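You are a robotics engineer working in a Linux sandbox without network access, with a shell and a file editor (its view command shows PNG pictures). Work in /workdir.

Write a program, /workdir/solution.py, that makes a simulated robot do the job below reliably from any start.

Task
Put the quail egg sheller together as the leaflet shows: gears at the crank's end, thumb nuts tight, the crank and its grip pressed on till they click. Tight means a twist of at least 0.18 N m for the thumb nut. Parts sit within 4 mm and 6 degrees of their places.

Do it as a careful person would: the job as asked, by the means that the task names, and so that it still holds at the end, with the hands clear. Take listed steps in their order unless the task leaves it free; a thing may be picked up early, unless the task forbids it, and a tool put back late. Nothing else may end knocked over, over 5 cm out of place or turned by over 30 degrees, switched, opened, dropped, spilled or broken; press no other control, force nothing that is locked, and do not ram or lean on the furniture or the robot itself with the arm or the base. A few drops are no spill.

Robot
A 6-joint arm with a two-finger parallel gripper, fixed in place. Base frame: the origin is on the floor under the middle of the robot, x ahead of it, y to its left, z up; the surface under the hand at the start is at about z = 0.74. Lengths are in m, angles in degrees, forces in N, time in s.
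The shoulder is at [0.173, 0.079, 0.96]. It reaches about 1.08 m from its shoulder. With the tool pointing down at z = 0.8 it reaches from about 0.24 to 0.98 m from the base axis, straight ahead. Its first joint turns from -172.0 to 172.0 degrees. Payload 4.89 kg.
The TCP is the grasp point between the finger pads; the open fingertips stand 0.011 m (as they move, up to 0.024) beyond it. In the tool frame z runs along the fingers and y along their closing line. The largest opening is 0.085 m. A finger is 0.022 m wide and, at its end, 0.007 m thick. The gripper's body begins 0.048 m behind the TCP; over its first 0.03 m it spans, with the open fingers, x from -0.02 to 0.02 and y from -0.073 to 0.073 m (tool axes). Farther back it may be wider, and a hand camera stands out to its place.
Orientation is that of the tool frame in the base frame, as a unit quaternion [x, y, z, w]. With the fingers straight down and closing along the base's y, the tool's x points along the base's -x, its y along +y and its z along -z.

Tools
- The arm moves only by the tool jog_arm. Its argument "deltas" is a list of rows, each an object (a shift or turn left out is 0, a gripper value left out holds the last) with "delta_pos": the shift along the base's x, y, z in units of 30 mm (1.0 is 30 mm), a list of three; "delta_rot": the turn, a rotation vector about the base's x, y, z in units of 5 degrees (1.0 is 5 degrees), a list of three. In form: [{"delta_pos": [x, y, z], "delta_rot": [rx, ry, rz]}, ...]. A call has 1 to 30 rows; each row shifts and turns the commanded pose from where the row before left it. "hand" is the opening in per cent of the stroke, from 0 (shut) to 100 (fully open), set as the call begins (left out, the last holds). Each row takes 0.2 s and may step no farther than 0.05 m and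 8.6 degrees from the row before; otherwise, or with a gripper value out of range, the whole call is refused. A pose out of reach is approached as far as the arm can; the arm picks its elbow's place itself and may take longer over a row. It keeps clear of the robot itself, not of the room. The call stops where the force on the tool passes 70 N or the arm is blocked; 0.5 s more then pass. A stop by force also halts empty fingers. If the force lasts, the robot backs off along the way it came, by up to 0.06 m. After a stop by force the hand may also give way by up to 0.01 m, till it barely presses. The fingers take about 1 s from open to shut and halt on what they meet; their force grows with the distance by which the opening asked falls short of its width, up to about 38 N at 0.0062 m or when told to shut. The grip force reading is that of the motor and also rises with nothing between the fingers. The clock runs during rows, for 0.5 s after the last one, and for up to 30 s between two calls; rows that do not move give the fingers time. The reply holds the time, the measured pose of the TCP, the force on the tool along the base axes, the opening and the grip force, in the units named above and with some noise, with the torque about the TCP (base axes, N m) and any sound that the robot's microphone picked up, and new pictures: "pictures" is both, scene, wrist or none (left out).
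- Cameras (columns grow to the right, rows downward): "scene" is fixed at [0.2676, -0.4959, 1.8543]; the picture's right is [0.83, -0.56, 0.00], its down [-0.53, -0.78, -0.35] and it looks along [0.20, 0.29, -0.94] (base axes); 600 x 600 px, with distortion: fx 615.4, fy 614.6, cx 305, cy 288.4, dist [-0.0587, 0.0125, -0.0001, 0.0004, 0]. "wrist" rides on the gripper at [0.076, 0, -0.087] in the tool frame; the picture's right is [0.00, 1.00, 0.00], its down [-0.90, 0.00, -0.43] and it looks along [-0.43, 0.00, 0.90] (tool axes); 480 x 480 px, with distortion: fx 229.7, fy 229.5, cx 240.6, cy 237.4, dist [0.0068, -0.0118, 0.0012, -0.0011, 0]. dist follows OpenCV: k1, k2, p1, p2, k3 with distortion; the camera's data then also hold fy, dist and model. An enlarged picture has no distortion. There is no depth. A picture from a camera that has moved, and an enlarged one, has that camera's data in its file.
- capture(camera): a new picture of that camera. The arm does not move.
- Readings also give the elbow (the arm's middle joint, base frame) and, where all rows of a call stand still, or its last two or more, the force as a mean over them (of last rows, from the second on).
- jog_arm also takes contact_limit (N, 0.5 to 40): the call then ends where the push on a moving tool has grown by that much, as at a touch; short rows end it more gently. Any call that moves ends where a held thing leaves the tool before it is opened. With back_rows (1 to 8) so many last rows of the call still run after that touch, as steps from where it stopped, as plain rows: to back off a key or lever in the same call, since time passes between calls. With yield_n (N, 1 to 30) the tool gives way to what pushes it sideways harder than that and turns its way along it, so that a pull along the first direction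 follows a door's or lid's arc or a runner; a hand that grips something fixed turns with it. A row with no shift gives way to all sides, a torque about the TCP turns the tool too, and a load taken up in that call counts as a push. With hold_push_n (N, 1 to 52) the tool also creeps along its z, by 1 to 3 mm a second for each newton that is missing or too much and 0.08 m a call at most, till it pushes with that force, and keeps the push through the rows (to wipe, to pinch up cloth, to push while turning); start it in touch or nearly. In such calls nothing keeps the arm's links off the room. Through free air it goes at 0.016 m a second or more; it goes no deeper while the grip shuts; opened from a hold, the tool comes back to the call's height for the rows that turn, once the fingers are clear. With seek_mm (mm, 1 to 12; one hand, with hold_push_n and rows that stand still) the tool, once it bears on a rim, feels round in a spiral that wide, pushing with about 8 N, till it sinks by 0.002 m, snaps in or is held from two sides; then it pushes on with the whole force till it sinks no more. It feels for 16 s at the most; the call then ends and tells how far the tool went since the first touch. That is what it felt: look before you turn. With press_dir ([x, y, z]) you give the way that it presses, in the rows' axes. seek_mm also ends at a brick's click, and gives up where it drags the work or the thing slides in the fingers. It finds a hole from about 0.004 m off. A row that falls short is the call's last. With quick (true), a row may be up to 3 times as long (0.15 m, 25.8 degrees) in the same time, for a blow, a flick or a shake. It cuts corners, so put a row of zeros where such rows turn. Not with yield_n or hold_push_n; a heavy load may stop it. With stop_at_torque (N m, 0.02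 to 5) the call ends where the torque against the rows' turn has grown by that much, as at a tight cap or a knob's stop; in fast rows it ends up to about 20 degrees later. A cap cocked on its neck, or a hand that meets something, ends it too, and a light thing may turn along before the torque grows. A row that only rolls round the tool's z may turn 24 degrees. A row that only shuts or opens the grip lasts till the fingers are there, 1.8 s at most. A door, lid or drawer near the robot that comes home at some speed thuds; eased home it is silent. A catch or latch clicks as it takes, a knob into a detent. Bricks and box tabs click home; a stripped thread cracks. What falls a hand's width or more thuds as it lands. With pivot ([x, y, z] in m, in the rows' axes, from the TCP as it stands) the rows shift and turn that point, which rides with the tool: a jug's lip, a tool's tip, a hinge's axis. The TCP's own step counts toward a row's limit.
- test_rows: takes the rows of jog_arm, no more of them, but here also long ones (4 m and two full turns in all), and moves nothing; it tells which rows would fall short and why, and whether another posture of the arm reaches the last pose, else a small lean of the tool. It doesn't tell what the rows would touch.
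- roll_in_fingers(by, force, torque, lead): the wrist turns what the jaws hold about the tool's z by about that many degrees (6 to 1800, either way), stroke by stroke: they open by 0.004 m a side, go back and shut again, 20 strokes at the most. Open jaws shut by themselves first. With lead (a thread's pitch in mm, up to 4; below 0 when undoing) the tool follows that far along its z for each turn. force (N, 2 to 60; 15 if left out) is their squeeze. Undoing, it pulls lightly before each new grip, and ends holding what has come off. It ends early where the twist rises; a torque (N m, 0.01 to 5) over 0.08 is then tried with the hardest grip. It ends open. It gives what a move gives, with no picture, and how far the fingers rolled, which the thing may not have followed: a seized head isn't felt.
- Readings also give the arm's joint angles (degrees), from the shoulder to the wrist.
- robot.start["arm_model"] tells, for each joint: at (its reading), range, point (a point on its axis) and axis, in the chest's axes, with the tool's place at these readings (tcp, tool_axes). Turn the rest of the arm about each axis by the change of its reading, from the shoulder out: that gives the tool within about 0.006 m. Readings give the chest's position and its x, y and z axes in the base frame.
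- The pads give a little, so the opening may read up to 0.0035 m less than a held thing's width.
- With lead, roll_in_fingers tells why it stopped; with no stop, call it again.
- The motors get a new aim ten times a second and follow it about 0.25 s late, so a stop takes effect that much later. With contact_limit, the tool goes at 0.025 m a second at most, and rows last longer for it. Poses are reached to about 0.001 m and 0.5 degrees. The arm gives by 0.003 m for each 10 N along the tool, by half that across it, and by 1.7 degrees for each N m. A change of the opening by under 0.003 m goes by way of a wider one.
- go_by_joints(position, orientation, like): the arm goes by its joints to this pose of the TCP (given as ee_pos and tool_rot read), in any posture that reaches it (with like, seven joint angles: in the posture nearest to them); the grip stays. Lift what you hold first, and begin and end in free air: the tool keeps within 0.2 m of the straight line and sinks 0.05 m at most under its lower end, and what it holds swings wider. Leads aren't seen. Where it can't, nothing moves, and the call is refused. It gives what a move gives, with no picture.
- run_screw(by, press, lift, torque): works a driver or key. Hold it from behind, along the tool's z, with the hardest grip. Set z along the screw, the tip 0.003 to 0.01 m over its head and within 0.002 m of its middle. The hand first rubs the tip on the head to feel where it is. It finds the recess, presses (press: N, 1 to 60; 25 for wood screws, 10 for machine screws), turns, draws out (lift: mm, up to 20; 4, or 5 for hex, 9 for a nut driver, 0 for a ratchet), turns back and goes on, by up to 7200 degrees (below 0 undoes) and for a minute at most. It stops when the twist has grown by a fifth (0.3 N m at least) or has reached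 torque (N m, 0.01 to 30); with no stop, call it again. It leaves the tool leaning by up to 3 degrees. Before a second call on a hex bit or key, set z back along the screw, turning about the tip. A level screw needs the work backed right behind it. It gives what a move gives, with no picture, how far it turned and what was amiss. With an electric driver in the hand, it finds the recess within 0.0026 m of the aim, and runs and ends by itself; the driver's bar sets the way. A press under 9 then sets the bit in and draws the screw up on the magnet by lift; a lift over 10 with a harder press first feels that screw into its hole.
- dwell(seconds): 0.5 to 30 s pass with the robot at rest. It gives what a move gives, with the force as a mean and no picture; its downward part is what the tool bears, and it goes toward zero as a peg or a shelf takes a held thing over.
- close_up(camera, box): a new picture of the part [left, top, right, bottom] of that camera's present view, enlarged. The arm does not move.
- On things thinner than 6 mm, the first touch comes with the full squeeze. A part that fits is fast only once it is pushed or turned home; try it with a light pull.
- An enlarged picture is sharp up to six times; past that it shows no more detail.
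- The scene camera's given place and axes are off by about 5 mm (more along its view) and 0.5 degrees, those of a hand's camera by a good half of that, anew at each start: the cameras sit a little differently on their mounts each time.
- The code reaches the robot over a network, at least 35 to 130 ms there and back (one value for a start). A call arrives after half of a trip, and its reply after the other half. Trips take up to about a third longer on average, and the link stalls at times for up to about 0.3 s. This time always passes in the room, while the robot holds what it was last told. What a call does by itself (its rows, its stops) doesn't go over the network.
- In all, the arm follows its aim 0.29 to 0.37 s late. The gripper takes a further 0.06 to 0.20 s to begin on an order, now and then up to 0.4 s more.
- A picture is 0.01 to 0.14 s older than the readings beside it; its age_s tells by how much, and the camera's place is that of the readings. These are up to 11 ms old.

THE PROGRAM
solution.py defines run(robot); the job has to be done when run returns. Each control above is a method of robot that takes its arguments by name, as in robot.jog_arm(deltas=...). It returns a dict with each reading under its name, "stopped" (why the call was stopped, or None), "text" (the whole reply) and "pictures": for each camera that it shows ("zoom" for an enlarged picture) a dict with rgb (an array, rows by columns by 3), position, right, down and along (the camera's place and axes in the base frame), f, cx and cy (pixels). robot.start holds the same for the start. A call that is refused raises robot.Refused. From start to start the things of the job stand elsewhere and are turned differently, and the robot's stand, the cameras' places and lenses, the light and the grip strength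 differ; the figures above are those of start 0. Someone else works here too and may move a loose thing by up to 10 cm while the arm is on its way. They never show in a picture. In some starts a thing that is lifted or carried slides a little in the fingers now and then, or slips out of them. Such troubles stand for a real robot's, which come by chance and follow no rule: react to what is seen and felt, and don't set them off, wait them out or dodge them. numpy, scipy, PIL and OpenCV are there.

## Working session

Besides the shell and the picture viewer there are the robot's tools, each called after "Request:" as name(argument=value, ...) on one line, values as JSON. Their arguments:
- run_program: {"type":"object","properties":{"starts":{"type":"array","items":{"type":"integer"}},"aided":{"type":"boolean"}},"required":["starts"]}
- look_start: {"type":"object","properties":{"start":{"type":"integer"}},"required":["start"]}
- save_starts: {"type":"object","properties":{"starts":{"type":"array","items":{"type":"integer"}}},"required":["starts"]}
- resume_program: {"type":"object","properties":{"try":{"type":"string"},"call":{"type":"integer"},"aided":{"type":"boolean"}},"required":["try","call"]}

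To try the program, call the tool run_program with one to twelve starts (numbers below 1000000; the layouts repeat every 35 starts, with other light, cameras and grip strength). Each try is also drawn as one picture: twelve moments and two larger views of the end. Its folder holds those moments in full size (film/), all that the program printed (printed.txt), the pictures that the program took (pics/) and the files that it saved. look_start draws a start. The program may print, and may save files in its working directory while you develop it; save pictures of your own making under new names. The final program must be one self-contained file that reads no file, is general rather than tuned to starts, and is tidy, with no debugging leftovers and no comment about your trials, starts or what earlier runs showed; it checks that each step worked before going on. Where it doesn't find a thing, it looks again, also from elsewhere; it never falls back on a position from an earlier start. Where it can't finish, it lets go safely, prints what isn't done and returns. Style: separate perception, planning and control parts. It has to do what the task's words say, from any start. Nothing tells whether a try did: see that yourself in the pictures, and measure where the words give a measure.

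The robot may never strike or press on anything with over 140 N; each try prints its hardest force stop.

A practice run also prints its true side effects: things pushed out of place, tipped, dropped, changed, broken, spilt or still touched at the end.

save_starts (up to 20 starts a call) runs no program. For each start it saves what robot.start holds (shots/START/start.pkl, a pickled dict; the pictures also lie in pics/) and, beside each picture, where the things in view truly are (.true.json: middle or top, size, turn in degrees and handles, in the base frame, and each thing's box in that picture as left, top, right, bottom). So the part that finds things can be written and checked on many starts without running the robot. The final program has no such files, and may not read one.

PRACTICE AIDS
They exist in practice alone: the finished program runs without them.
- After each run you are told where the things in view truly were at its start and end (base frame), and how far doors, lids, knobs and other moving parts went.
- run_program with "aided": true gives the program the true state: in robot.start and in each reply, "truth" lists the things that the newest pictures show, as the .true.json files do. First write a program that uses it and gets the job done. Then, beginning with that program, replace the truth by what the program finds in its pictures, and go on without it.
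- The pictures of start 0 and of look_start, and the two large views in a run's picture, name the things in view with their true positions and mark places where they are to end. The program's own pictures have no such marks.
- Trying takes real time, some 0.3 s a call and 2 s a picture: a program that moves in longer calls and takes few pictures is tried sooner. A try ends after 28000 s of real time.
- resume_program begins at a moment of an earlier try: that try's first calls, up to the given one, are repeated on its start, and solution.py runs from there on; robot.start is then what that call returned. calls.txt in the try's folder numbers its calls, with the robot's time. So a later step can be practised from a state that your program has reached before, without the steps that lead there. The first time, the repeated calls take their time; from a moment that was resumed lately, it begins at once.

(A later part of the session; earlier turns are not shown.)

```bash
                o={a:(round(b,2) if isinstance(b,float) else b) for a,b in k.items() if a!='deltas'}; d=np.sum([x['delta_pos'] for x in k['deltas']],0)*30 if 'deltas' in k else ''
                extra=[l for l in r['text'].split('\n') if l.split(':')[0] not in r or 'sound' in l]
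                log('  .',n[:4],len(k.get('deltas',())),d,o or '','->',np.array(r['ee_pos'])*1000,'F',np.array(r['contact_force']),'T',r['torque'],f"gap {r['finger_gap']*1000:.1f}",r['stopped'] or '',' | '.join(extra)[:600])
            return r
        return f
def _wrap(cls,name,after=None,before=None):
    f=getattr(cls,name)
    def g(self,*a,**k):
        if before: log(name,before(self,*a,**k))
        try: r=f(self,*a,**k)
        except Trouble as e:
            if after and name in('check','measure_hold','track_sheller'): log(name,'FAILED',after(self,None,*a,**k))
            raise
        if after: log(name,'=>',after(self,r,*a,**k))
        return r
    setattr(cls,name,g)
def _dump(w): return dict(table=w.table,things=[(t.kind.name,t.pose,t.quality,next((n for n,x in w.seated.items() if x is t),None),t is w.held) for t in w.things])
def _saveview(self,v,*a):
    _S['view']+=1; h=_S.get('hand')
    pickle.dump(dict(rgb=cv2.imencode('.jpg',v.rgb[:,:,::-1],[1,95,cv2.IMWRITE_JPEG_SAMPLING_FACTOR,cv2.IMWRITE_JPEG_SAMPLING_FACTOR_444])[1],reported=v.reported,f=v.f,middle=v.middle,screens=[s.astype('f4') for s in v.screens],mount=v.mount.offset,truth=_S['truth'],world=h and _dump(h.world),tool=h and h.arm.pose,hold=h and h.hold,gap=h and h.arm.gap,held_gap=h and h.held_gap,call=_S['call']),open(f"v/{_S['view']}.pkl",'wb')); return f"view {_S['view']}"
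_wrap(Eye,'take',_saveview)
_wrap(Hand,'__init__',lambda s,r,*a:_S.update(hand=s))
_wrap(Scout,'calibrate',lambda s,r,f,v:f'{r} {_th(f)} table {s.world.table:.1f} mount {_pp(s.hand.eye.mount.offset)}')
_wrap(Scout,'take_stock',lambda s,r,*a:'; '.join(f'{t.kind.name} {t.quality:.2f} {t.centre.round().astype(int)}' for t in s.world.things))
_wrap(Scout,'study',lambda s,r,t,*a,**k:f'{bool(r)} {_th(t)}')
_wrap(Scout,'track_sheller',lambda s,r,sh,v,*a:f'moved {r and round(r,1)} q{sh.quality:.2f} {_th(s.world.frame)}')
def _bh(s,*a): _S['hold']=s.hand.hold.copy(); return ''
def _ah(s,r,*a):
    h=s.world.held; k=h.kind; new=k.nearest_like(inverse(s.arm.pose)@h.pose,_S['hold'])
    return f"{k.name} q{h.quality:.2f} change {apply(new,k.shape.centre)-apply(_S['hold'],k.shape.centre)} r{rotation_vector(new@inverse(_S['hold']))}"+_true(h)
_f=Scout.measure_hold
def _mh(s,*a): _bh(s); return _f(s,*a)
Scout.measure_hold=_mh
_wrap(Scout,'measure_hold',_ah)
def _pair(s,r,*a,**k): return r and f'width {r[0].grasp.width} gcost {r[0].grasp.cost:.1f} '+' -> '.join(f'{x.tool[:3,3]} lean{lean_and_yaw(x.tool)[0]} yaw {lean_and_yaw(x.tool)[1]:.0f} open {x.opening:.0f} cost {x.cost:.1f}' for x in r)
_wrap(Planner,'to_seat',_pair); _wrap(Planner,'to_free_place',_pair)
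_wrap(Fitter,'do',None,lambda s,st:'======== '+st.name)
def _bl(s,st,*a): _S['seat']=s.seat(st); return ''
_wrap(Fitter,'line_up',lambda s,r,st,*a:f"{r} seat change {_pp(inverse(_S['seat'])@s.seat(st))}",_bl)
for _n in('lay','screw','click'): _wrap(Fitter,_n,lambda s,r,st,tool,*a:f'off {s.arm.pose[:3,3]-tool[:3,3]}',lambda s,st,tool,*a:f'seat tool {tool[:3,3]}')
_wrap(Fitter,'check',lambda s,r,st,t,*a:f'{st.name} q{t.quality:.2f} off {_pp(inverse(s.seat(st))@t.pose)}'+_true(t))
_run=run
def run(robot):
    t=time.time()
    try: _run(_Robot(robot))
    except Exception: print(traceback.format_exc()[-900:])
    print(f'cpu {time.process_time():.0f} wall {time.time()-t:.0f} MB {resource.getrusage(0).ru_maxrss//1000}')
E
cat > build.sh <<'E'
#!/bin/bash
cd /workdir
if [ "$1" = final ]; then cat src/*.py > solution.py; else cat dev/head.py src/*.py dev/tail.py $1 > solution.py; fi
python -m py_compile solution.py && rm -rf __pycache__ && wc -l solution.py
E
chmod +x build.sh; ./build.sh
cat > tmp/pl.py <<'E'
import os; os.environ['OPENBLAS_NUM_THREADS']='1'
exec(open('dev/lib.py').read()); exec(open('dev/truth.py').read()); cv2.setNumThreads(1)
np.set_printoptions(precision=0)
for s in map(int,sys.argv[1:]):
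    th=things(s); w=World(); W=[Thing(KINDS[truepose(t)[0]],truepose(t)[1]) for t in th]
    w.things=W+[Thing(KINDS['rack'],W[5].pose@shift(-4,-87,-10)),Thing(KINDS['board'],W[11].pose@shift(-98,0,-10))]
    w.things.append(Thing(KINDS['leaflet'],shift(W[11].pose[0,3]+175,-150,740)@turn(Z*-90))); w.seated={'frame':W[0]}
    P=Planner(Kinematics(pickle.load(open(f'shots/{s%35}/start.pkl','rb'))),w,None)
    for st in leaflet_steps(1 if W[0].pose[0,1]>0 else -1):
        t=sorted(w.loose(st.kind),key=lambda t:t.centre[0])[0]; t0=time.time(); r=P.to_seat(t,st,())
        if len(sys.argv)==2 or not r or r[0].cost+r[1].cost+r[0].grasp.cost>11: print(s,st.name,r and f'w {r[0].grasp.width} g {r[0].grasp.cost:.1f} '+' -> '.join(f'z{x.pose[2,3]-740:.0f} lean {length(lean_and_yaw(x.tool)[0]):.0f} yaw {lean_and_yaw(x.tool)[1]:.0f} open {x.opening:.0f} cost {x.cost:.1f}' for x in r),f'{time.time()-t0:.1f}s',flush=True)
        t.pose=w.seated[st.base].pose@st.seat; w.seated[st.name]=t
E
python tmp/pl.py 4
```

```text
1911 solution.py
4 catcher w 55 g 0.0 z-0 lean 0 yaw -33 open 73 cost 1.1 -> z14 lean 0 yaw -91 open 67 cost 1.7 0.1s
4 pan w 2 g 3.2 z10 lean 0 yaw 91 open 12 cost 2.4 -> z14 lean 0 yaw -91 open 14 cost 2.5 0.2s
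4 first roller w 22 g 0.0 z31 lean 15 yaw 91 open 40 cost 1.9 -> z48 lean 0 yaw -91 open 34 cost 1.8 0.9s
4 second roller w 22 g 0.6 z31 lean 0 yaw 91 open 40 cost 1.5 -> z51 lean 40 yaw -91 open 34 cost 5.9 2.5s
4 spiral w 19 g 0.0 z31 lean 0 yaw 91 open 37 cost 1.3 -> z74 lean 10 yaw -91 open 31 cost 1.9 0.4s
4 first pane w 3 g 0.0 z10 lean 0 yaw 91 open 21 cost 1.8 -> z14 lean 0 yaw -91 open 15 cost 1.7 0.1s
4 second pane w 3 g 0.8 z10 lean 0 yaw 91 open 21 cost 1.4 -> z17 lean 0 yaw -91 open 15 cost 4.4 0.3s
4 cover w 16 g 0.0 z10 lean 0 yaw -90 open 34 cost 1.6 -> z95 lean 0 yaw 89 open 28 cost 1.8 0.1s
4 first nut w 27.4 g 0.0 z-0 lean 0 yaw 7 open 45 cost 1.8 -> z100 lean 0 yaw -16 open 39 cost 1.8 0.3s
4 second nut w 27.4 g 0.0 z10 lean 0 yaw -40 open 45 cost 1.5 -> z100 lean 0 yaw -1 open 39 cost 1.8 0.3s
4 shaft w 14 g 0.0 z10 lean 0 yaw -45 open 32 cost 1.1 -> z14 lean 0 yaw -1 open 26 cost 2.1 0.3s
4 hopper w 54 g 0.0 z0 lean 0 yaw -18 open 72 cost 1.1 -> z93 lean 0 yaw 44 open 66 cost 1.6 0.2s
4 crank w 21.6 g 0.0 z10 lean 0 yaw -88 open 40 cost 2.2 -> z122 lean 0 yaw -91 open 34 cost 2.0 0.0s
4 stopper w 15.7 g 0.0 z-0 lean 0 yaw -50 open 34 cost 1.1 -> z127 lean 0 yaw -1 open 28 cost 1.9 0.2s
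4 grip w 17.9 g 0.0 z-0 lean 0 yaw 5 open 36 cost 1.9 -> z130 lean 0 yaw 59 open 30 cost 1.9 0.3s
```

```bash
cd /workdir && ls . src dev tmp runs | head -100 && wc -l src/*.py dev/*.py && cat build.sh
```

```text
.:
build.sh
data
dev
pics
runs
shots
solution.py
src
start0
tmp

dev:
ba.py
base0.py
head.py
lib.py
mz.py
ortho.py
tail.py
truth.py

runs:
003_start1
004_start1
005_start1
006_start1
007_start1
008_start0
008_start18
008_start2
008_start28
009_start35
010_start36
010_start37
010_start38
010_start49
010_start51
010_start52
010_start53
010_start56
010_start58
010_start60
010_start68

src:
a_geometry.py
b_shapes.py
b_tkinds.py
c_view.py
d_search.py
e_eye.py
f_kin.py
g_grasp.py
h_arm.py
i_job.py

tmp:
a.txt
cal.py
collect.py
dims.py
ex.py
fr.py
fr2.py
leaf.png
m.png
m1.png
m2.png
mont.py
parts.py
pl.py
sv.py
t.py
t2.py
   198 src/a_geometry.py
   161 src/b_shapes.py
    88 src/b_tkinds.py
   209 src/c_view.py
   277 src/d_search.py
    66 src/e_eye.py
   146 src/f_kin.py
   237 src/g_grasp.py
    69 src/h_arm.py
   386 src/i_job.py
    37 dev/ba.py
    38 dev/base0.py
     1 dev/head.py
    58 dev/lib.py
     9 dev/mz.py
    36 dev/ortho.py
    73 dev/tail.py
     7 dev/truth.py
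  2096 total
#!/bin/bash
cd /workdir
if [ "$1" = final ]; then cat src/*.py > solution.py; else cat dev/head.py src/*.py dev/tail.py $1 > solution.py; fi
python -m py_compile solution.py && rm -rf __pycache__ && wc -l solution.py
```

```bash
cd /workdir && cat src/a_geometry.py src/b_shapes.py src/b_tkinds.py
```

```text
"""Puts the quail egg sheller together in the order of its leaflet.

Lengths are in mm and angles in degrees.  A pose is a 4 x 4 matrix, in the robot's base frame
unless its name says otherwise.  The parts of the program, in order: geometry, the shapes of the
things, perception, planning, control, and the job itself.
"""
import functools
import itertools
from dataclasses import dataclass, field

import cv2
import numpy as np
from scipy import ndimage
from scipy.spatial import cKDTree
from scipy.spatial.transform import Rotation

# ==================================================================================================
# Geometry
# ==================================================================================================

X, Y, Z = np.eye(3)


def shift(x=0.0, y=0.0, z=0.0):
    pose = np.eye(4)
    pose[:3, 3] = x, y, z
    return pose


def turn(vector, about=(0.0, 0.0, 0.0)):
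    """The turn by a rotation vector about a point."""
    pose = np.eye(4)
    pose[:3, :3] = cv2.Rodrigues(np.radians(np.asarray(vector, float)))[0]
    pose[:3, 3] = about - pose[:3, :3] @ about
    return pose


def from_axes(x, z, origin):
    """The pose with this z axis whose x axis comes nearest to the given one."""
    z = unit(z)
    y = unit(np.cross(z, x))
    pose = np.eye(4)
    pose[:3] = np.column_stack([np.cross(y, z), y, z, origin])
    return pose


def inverse(pose):
    result = np.eye(4)
    result[:3, :3] = pose[:3, :3].T
    result[:3, 3] = -pose[:3, :3].T @ pose[:3, 3]
    return result


def apply(pose, points):
    return np.asarray(points, float) @ pose[:3, :3].T + pose[:3, 3]


def length(vectors):
    return np.linalg.norm(vectors, axis=-1)


def unit(vectors):
    vectors = np.asarray(vectors, float)
    return vectors / np.maximum(length(vectors), 1e-12)[..., None]


def rotation_vector(pose):
    return Rotation.from_matrix(pose[:3, :3]).as_rotvec(degrees=True)


def turned(pose, other):
    """The angle of the turn from one pose to another."""
    return np.degrees(np.arccos(np.clip(((pose[:3, :3] * other[:3, :3]).sum() - 1) / 2, -1.0, 1.0)))


def angle_between(a, b):
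    return np.degrees(np.arccos(np.clip(unit(a) @ unit(b), -1.0, 1.0)))


def swing(a, b, about=(0.0, 0.0, 0.0)):
    """The least turn about a point that takes direction a to direction b."""
    axis = np.cross(a, b)
    if length(axis) < 1e-9:
        axis = max(np.cross(a, X), np.cross(a, Y), key=length)
    return turn(unit(axis) * angle_between(a, b), about)


def heading(vector):
    return np.degrees(np.arctan2(vector[1], vector[0]))


def towards(angle):
    return np.array([np.cos(np.radians(angle)), np.sin(np.radians(angle)), 0.0])


def wrapped(angle):
    return (angle + 180.0) % 360.0 - 180.0


def blend(start, end, share):
    """The pose that lies the given share of the way from one pose to another."""
    pose = turn(rotation_vector(end @ inverse(start)) * share) @ start
    pose[:3, 3] = start[:3, 3] + (end[:3, 3] - start[:3, 3]) * share
    return pose


def thinned(items, count):
    """At most so many of the items, evenly picked."""
    return items[np.linspace(0, len(items) - 1, min(int(count), len(items))).round().astype(int)]


def cross2(a, b):
    return a[..., 0] * b[..., 1] - a[..., 1] * b[..., 0]


def skin(rings):
    """Triangles over a stack of closed anticlockwise rings, facing out where the stack rises."""
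    rings = np.asarray(rings, float)
    a, d = rings[:-1], rings[1:]
    b, c = np.roll(a, -1, axis=1), np.roll(d, -1, axis=1)
    return np.concatenate([np.stack([a, b, c], 2), np.stack([a, c, d], 2)]).reshape(-1, 3, 3)


def lathe(profile, at=(0.0, 0.0), sides=32):
    """A body of revolution about z from its (radius, height) profile."""
    angles = np.linspace(0, 2 * np.pi, sides, endpoint=False)
    circle = np.column_stack([np.cos(angles), np.sin(angles), 0 * angles])
    circle *= 1 + (np.pi / sides) ** 2 / 4
    return skin([circle * radius + (*at, height) for radius, height in profile])


def prism(outline, low, high):
    """An anticlockwise outline in x and y, drawn out along z."""
    outline = np.asarray(outline, float)
    left, ears = list(range(len(outline))), []
    while len(left) > 2:
        a, b, c = outline[left[:3]]
        rest = outline[left[3:]]
        covered = np.all([cross2(q - p, rest - p) >= 0 for p, q in ((a, b), (b, c), (c, a))], 0)
        if cross2(b - a, c - b) >= 0 and not covered.any():
            ears.append(left[:3])
            del left[1]
        else:
            left = left[1:] + left[:1]
    bottom, top = (np.column_stack([outline, np.full(len(outline), z)]) for z in (low, high))
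    return np.concatenate([skin([bottom, top]), top[ears], bottom[ears][:, ::-1]])


def rectangle(x0, x1, y0, y1, radius=0.0):
    """An anticlockwise outline, with rounded corners if a radius is given."""
    centres = [(x1 - radius, y1 - radius), (x0 + radius, y1 - radius),
               (x0 + radius, y0 + radius), (x1 - radius, y0 + radius)]
    steps = np.linspace(0, 90, 6) if radius else [0]
    return np.array([centre + radius * towards(90 * k + step)[:2]
                     for k, centre in enumerate(centres) for step in steps])


def block(x0, x1, y0, y1, z0, z1, radius=0.0):
    return prism(rectangle(x0, x1, y0, y1, radius), z0, z1)


def along_x(triangles):
    """Lays a body made along z along x, with its x and y becoming y and z."""
    return triangles[..., [2, 0, 1]]


class Shape:
    """A triangle mesh, with the edges that can show in a picture and points all over its skin."""

    def __init__(self, *bodies, crease=32.0):
        triangles = np.concatenate(bodies)
        normals = np.cross(triangles[:, 1] - triangles[:, 0], triangles[:, 2] - triangles[:, 0])
        real = length(normals) > 1e-6
        self.triangles, areas, normals = triangles[real], length(normals[real]) / 2, unit(normals[real])
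        self.corners, index = np.unique(self.triangles.reshape(-1, 3).round(4), axis=0,
                                        return_inverse=True)
        faces = {}
        for face, (a, b, c) in enumerate(index.reshape(-1, 3)):
            for edge in ((a, b), (b, c), (c, a)):
                faces.setdefault((min(edge), max(edge)), []).append(face)
        sides = normals[[(beside[0], beside[-1]) for beside in faces.values()]]
        bend = np.degrees(np.arccos(np.clip((sides[:, 0] * sides[:, 1]).sum(1), -1, 1)))
        bend[[len(beside) == 1 for beside in faces.values()]] = 180.0
        self.edges = self.corners[list(faces)][bend > 1]
        self.edge_sides = sides[bend > 1]
        self.sharp = bend[bend > 1] > crease
        self.open = bend[bend > 1] == 180.0
        self.centre = (self.corners.min(0) + self.corners.max(0)) / 2
        self.radius = length(self.corners - self.centre).max()
        self.points = self._spread(areas)

    def _spread(self, areas, spacing=3.0):
        random = np.random.default_rng(0)
        count = int(4 * areas.sum() / spacing ** 2)
        chosen = self.triangles[random.choice(len(areas), count, p=areas / areas.sum())]
        points = (random.dirichlet(np.ones(3), count)[..., None] * chosen).sum(1)
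        points = np.concatenate([self.corners, points])
        return random.permutation(points[np.unique(points // spacing, axis=0, return_index=True)[1]])


# ==================================================================================================
# The shapes of the things.  Each has z up as it sits in the sheller, and x towards the gears.
# ==================================================================================================

WALL_INSIDE, WALL_OUTSIDE, WALL_TOP, FLOOR = 84.2, 96.1, 95.0, 13.7
ROLLER_Y, ROLLER_Z, SPIRAL_Y, SPIRAL_Z, PANE_Y = 12.0, 48.0, 26.0, 74.1, 43.2
STUD, BUSH, RING, MOUTH = (90.5, 40.0), (106.0, -31.8), (-133.3, 0.0), (22.0, -6.0)
STUD_TOP, COVER_TOP, CRANK_ARM = 115.0, 100.0, 36.0
ROUGH_TABLE = 740.0
BOARD, SOCKET = 10.0, (98.0, 0.0)


def frame_shape():
    def slot(y, axle, top):
        side = [(5.3, top), (3.4, top - 4), (3.4, axle - 3)]
        return [(y + dy, z) for dy, z in side] + [(y - dy, z) for dy, z in side[::-1]]

    def wall(middle):
        return [(-50, FLOOR), (50, FLOOR), (50, WALL_TOP), *slot(SPIRAL_Y, SPIRAL_Z, WALL_TOP),
                *middle, (-50, WALL_TOP)]

    def roller_slots(top):
        return slot(ROLLER_Y, ROLLER_Z, top) + slot(-ROLLER_Y, ROLLER_Z, top)

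    outlet = [(18.8, WALL_TOP), (18.8, 59), *roller_slots(59), (-31.1, 59), (-31.1, WALL_TOP)]
    bodies = [block(-166.7, 122.9, -61.7, 61.7, 5, FLOOR),
              along_x(prism(wall(roller_slots(WALL_TOP)), WALL_INSIDE, WALL_OUTSIDE)),
              along_x(prism(wall(outlet), -WALL_OUTSIDE, -WALL_INSIDE)),
              lathe([(28.9, FLOOR), (28.9, 20.3), (24.4, 20.3), (24.4, FLOOR)], RING),
              lathe([(8.8, FLOOR), (8.8, 30.1), (6.5, 30.1), (4.4, 27)], BUSH, 20)]
    for side in (1, -1):
        bodies.append(lathe([(3, WALL_TOP), (3, STUD_TOP - 1), (2, STUD_TOP), (0, STUD_TOP)],
                            side * np.array(STUD), 14))
        bodies.append(block(-70.2, 70.2, *sorted([side * 30.1, side * 33.9]), FLOOR, 18))
        for rib in (1, -1):
            a, b = sorted([side * PANE_Y + rib * 1.95, side * PANE_Y + rib * 6.8])
            outline = [(a, FLOOR), (b, FLOOR), (b, 91.4), (b - 1.5, 94.9), (a + 1.5, 94.9), (a, 91.4)]
            bodies += [along_x(prism(outline, 78.2, WALL_INSIDE)),
                       along_x(prism(outline, -WALL_INSIDE, -78.2))]
    return Shape(*bodies)


def roller_shape(radius, gear):
    body = [(3, 81.6), (radius - 1.8, 81.6), (radius, 79.8)]
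    profile = [(0, -100), (3, -100), *[(r, -x) for r, x in body], *body[::-1],
               (3, 98.3), (gear, 98.3), (gear, 105.3), (3, 105.3), (3, 108), (0, 108)]
    return Shape(along_x(lathe(profile, sides=24)))


def pan_shape():
    rings = [np.column_stack([rectangle(-82 + inset, 82 - inset, -29 + inset, 29 - inset, 6.5 - inset),
                              np.full(24, z)]) for inset, z in ((0, 1), (0, 15), (1.1, 17.6), (1.8, 2))]
    return Shape(skin(rings), block(-80.2, 80.2, -27.2, 27.2, 0, 2, 4.7))


def cover_shape():
    holes = [(20, MOUTH), (3.6, STUD), (3.6, -np.array(STUD)), (7.55, BUSH)]
    return Shape(block(-102, 122, -52, 52, 0, 5, 6.5), block(-51.5, -12.5, -7.7, 7.7, 5, 24.3, 2.5),
                 *[lathe([(radius, 5), (radius, 4.99)], at) for radius, at in holes])


def crank_shape():
    hub = [(0, 1.8), (4.2, 1.8), (5.85, 0), (10.8, 0), (10.8, 16), (5.85, 16), (4.2, 14.2), (0, 14.2)]
    return Shape(lathe(hub), block(8.5, 43.8, -5.6, 5.6, 0.3, 8.5, 2),
                 lathe([(3, 8.5), (3, 24), (2, 25), (0, 25)], (CRANK_ARM, 0), 16))


def rack_shape():
    bodies = [block(-115, 124, -168, 142, 0, BOARD), block(-115, 124, 136, 142, BOARD, 31)]
    for x in (-93, 87):
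        notches = [(y + dy, z) for y in (-29, -83, -133) for dy, z in ((4, 37), (4, 28), (-4, 28), (-4, 37))]
        bodies.append(along_x(prism([(-155, BOARD), (-11, BOARD), (-11, 37), *notches, (-155, 37)], x, x + 6)))
    for x, y, side in itertools.product((-56, 64), (87, 119), (-8, 2)):
        bodies.append(block(x - 8, x + 8, y + side, y + side + 6, BOARD, 24))
    return Shape(*bodies)


def board_shape():
    return Shape(block(-127, 127, -153, 150, 0, BOARD), block(-127, 127, 144, 150, BOARD, 31),
                 lathe([(12, BOARD), (12, 30), (4.5, 30)], SOCKET, 20))


def leaflet_shape():
    panels = [block(x, x + 100, y, y + 87, 1, 1.01)
              for x, y in itertools.product(range(-200, 200, 100), range(13, 270, 87))]
    return Shape(*[apply(turn(X * 60), body) for body in (block(-212, 212, 0, 305, 0, 1), *panels)])


SHAPES = {
    "leaflet": leaflet_shape(),
    "rack": rack_shape(),
    "board": board_shape(),
    "frame": frame_shape(),
    "catcher": Shape(lathe([(0, 0), (22, 0), (23.4, 2), (23.4, 8.2), (27.5, 38.2), (24.1, 38.2),
                            (20.6, 4), (0, 4)], sides=40)),
    "pan": pan_shape(),
    "roller": roller_shape(11, 11.6),
    "spiral": roller_shape(9, 17.2),
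    "pane": Shape(block(-82.9, 82.9, -1.4, 1.4, 0.2, 80)),
    "cover": cover_shape(),
    "nut": Shape(lathe([(0, 1), (3, 1), (4.1, 0), (7.75, 0), (7.75, 5.1), (13.7, 5.1), (13.7, 17),
                        (4.1, 17), (3, 16), (0, 16)])),
    "shaft": Shape(lathe([(0, 0), (3, 0), (4, 1), (4, 20), (7.05, 24.4), (7.05, 41.4), (4, 46.4),
                          (4, 72), (7.05, 75.9), (7.05, 108), (4, 108), (4, 119), (3, 120), (0, 120)],
                         sides=24)),
    "hopper": Shape(lathe([(16.2, 0), (18, 0), (19.4, 2), (19.4, 7.3), (27, 7.3), (27, 41.8),
                           (23.4, 41.8), (23.4, 20), (16.2, 7.3), (16.2, 0)], sides=40)),
    "crank": crank_shape(),
    "stopper": Shape(lathe([(0, 0), (20, 0), (22.5, 3), (22.5, 7.5), (26.85, 7.5), (26.85, 10),
                            (7.85, 10), (7.85, 24.5), (5.6, 26.3), (0, 26.3)], sides=40)),
    "grip": Shape(lathe([(0, 1.5), (3.1, 1.5), (4.5, 0), (8.95, 0), (8.95, 24), (5.6, 27), (0, 27)])),
}

# Each colour as its ranges of log(red / green), log(blue / green) and brightness.
COLOURS = {
    "red": ((0.5, 9), (-0.36, 0.3), (0.15, 9)),
    "pink": ((0.24, 9), (-0.2, 0.3), (0.15, 9)),
    "orange": ((0.28, 0.75), (-9, -0.42), (0.15, 9)),
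    "wood": ((0.07, 0.38), (-0.6, -0.13), (0.2, 9)),
    "blue": ((-9, -0.22), (0.1, 9), (0.1, 9)),
    "teal": ((-0.36, -0.05), (-0.15, 0.12), (0.15, 9)),
    "dark": ((-0.17, 0.17), (-0.2, 0.22), (-9, 0.42)),
    "pale": ((-0.1, 0.17), (-0.24, 0.16), (0.3, 9)),
    "grey": ((-0.17, 0.2), (-0.25, 0.24), (-9, 9)),
    "ground": ((-0.14, 0.36), (-0.56, 0.2), (-9, 9)),
}

FULL_GAP = 85.0
CAMERA_IN_TOOL = from_axes(Y, [-0.4304, 0, 0.9026], [76.3, 0, -87.0])


def fingertip(gap):
    """How far the fingertips stand beyond the tool point at an opening."""
    return np.sqrt(57.15 ** 2 - (gap / 2 - 5.5) ** 2) - 32.8


def hand_pieces(gap):
    """The hand's +y half as convex pieces: an outline in the tool's y and z, and a span in its x."""
    y, z = gap / 2, fingertip(gap)
    knuckle_y, knuckle_z = 64 + 0.08 * gap, -66 - 0.28 * gap
    return [
        (rectangle(y, y + 7, z - 38, z), -11, 11),
        (rectangle(y + 7, y + 13.5, z - 38, z - 5), -8, 8),
        ([(y + 1.5, z - 57), (y + 32, z - 57), (y + 32, z - 46), (y + 14, z - 37), (y + 1.5, z - 37)],
         -15, 15),
        ([(6, -77), (20, -80), (y + 14, z - 48), (y + 2, z - 43)], -19.5, 19.5),
        ([(knuckle_y - 16, knuckle_z - 8), (knuckle_y + 2, knuckle_z - 4), (y + 33, z - 48),
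          (y + 18, z - 52)], -14, 14),
        ([(0, -100), (44, -100), (44, -78), (21, -48), (0, -48)], -16, 16),
        (rectangle(0, 39, -200, -83), -39, 39),
        (rectangle(0, 18, -125, -80), -53, 0),
        (rectangle(0, 14, -125, -79), 0, 99),
    ]


def hand_triangles(gap):
    """The fingers and the palm, which stand in the hand camera's view."""
    half = np.concatenate([along_x(prism(*piece)) for piece in hand_pieces(gap)[:6]])
    return np.concatenate([half, half * (-1, -1, 1)])


@dataclass(eq=False)
class Kind:
    """A sort of thing: how it looks, how it can lie and which turns leave it the same."""
    name: str
    paint: dict                 # the least share of it that shows in each colour
    ups: tuple = (Z,)           # its own directions that can point up at rest, the usual one first
    axis: np.ndarray = None     # it is round about this axis
    flips: tuple = ()           # half a turn about each of these leaves it the same
    count: int = 1
    heights: tuple = (0, BOARD)     # of its lowest point over the table, as a rule
    yaws: tuple = (0, 360)      # the range of its heading
    bears: bool = False         # other things lie on it
    holder: str = None          # the thing that can hold it upright
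    holds: tuple = ()           # and its poses there
    shape: Shape = None

    def __post_init__(self):
        self.shape = self.shape or SHAPES[self.name]

    @property
    def long(self):
        return self.shape.radius > 50

    @property
    def level(self):
        """Whether it always stands flat on the table."""
        return len(self.heights) == 1

    def likes(self, step=360):
        """The turns that leave it the same, in such steps where it is round."""
        if self.axis is not None:
            return [turn(self.axis * angle) for angle in range(0, 360, step)]
        return [np.eye(4)] + [turn(flip * 180, self.shape.centre) for flip in self.flips]

    def nearest_like(self, pose, other):
        """Of the poses that look the same as this one, the one least turned from the other."""
        if self.axis is None:
            return min((pose @ like for like in self.likes()), key=lambda like: turned(like, other))
        like = swing(other[:3, :3] @ self.axis, pose[:3, :3] @ self.axis) @ other
        like[:3, 3] = pose[:3, 3]
        return like

    def apart(self, pose, other):
        """How far, and by what angle, two poses of it are apart."""
        centre = self.shape.centre
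        return length(apply(pose, centre) - apply(other, centre)), turned(self.nearest_like(pose, other), other)


KINDS = {kind.name: kind for kind in [
    Kind("frame", {"pale": 0.5}, heights=(0,)),
    Kind("leaflet", {"pale": 0.4}, heights=(0,), yaws=(-130, -50)),
    Kind("rack", {"wood": 0.4}, heights=(0,), bears=True),
    Kind("board", {"wood": 0.4}, heights=(0,), bears=True),
    Kind("cover", {"red": 0.8}, (Z, unit([-0.15, 0, -1]))),
    Kind("pane", {"teal": 0.3}, (Y,), flips=(X, Y, Z), count=2,
         holder="rack", holds=(shift(4, 87, BOARD), shift(4, 119, BOARD))),
    Kind("roller", {"orange": 0.7}, axis=X, heights=(0, BOARD, 20), count=2),
    Kind("spiral", {"pale": 0.5, "pink": 0.07}, axis=X, heights=(-2.5, 5, 15)),
    Kind("pan", {"grey": 0.6}, (Z, -Z), flips=(Z,)),
    Kind("catcher", {"blue": 0.8}, (Z, unit([1, 0, 0.11]), -Z), axis=Z),
    Kind("stopper", {"red": 0.8}, (Z, unit([-0.61, 0, -0.79]), -Z), axis=Z),
    Kind("hopper", {"pale": 0.5}, (Z, X, -Z), axis=Z),
    Kind("shaft", {"grey": 0.2}, (X,), axis=Z, holder="board", holds=(shift(*SOCKET, BOARD),)),
    Kind("crank", {"dark": 0.7}, (Z, unit([0.12, 1, 0]), unit([0.12, -1, 0]), unit([0.2, 0, -1]))),
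    Kind("nut", {"dark": 0.6}, (Z, X, -Z), axis=Z, count=2),
    Kind("grip", {"red": 0.8}, (Z, X, -Z), axis=Z),
]}


@dataclass(eq=False)
class Thing:
    kind: Kind
    pose: np.ndarray
    quality: float = 0.0        # how well the pictures bore it out when it was last seen

    @property
    def centre(self):
        return apply(self.pose, self.kind.shape.centre)

    @property
    def points(self):
        return apply(self.pose, self.kind.shape.points)

    @property
    def triangles(self):
        return apply(self.pose, self.kind.shape.triangles)
```

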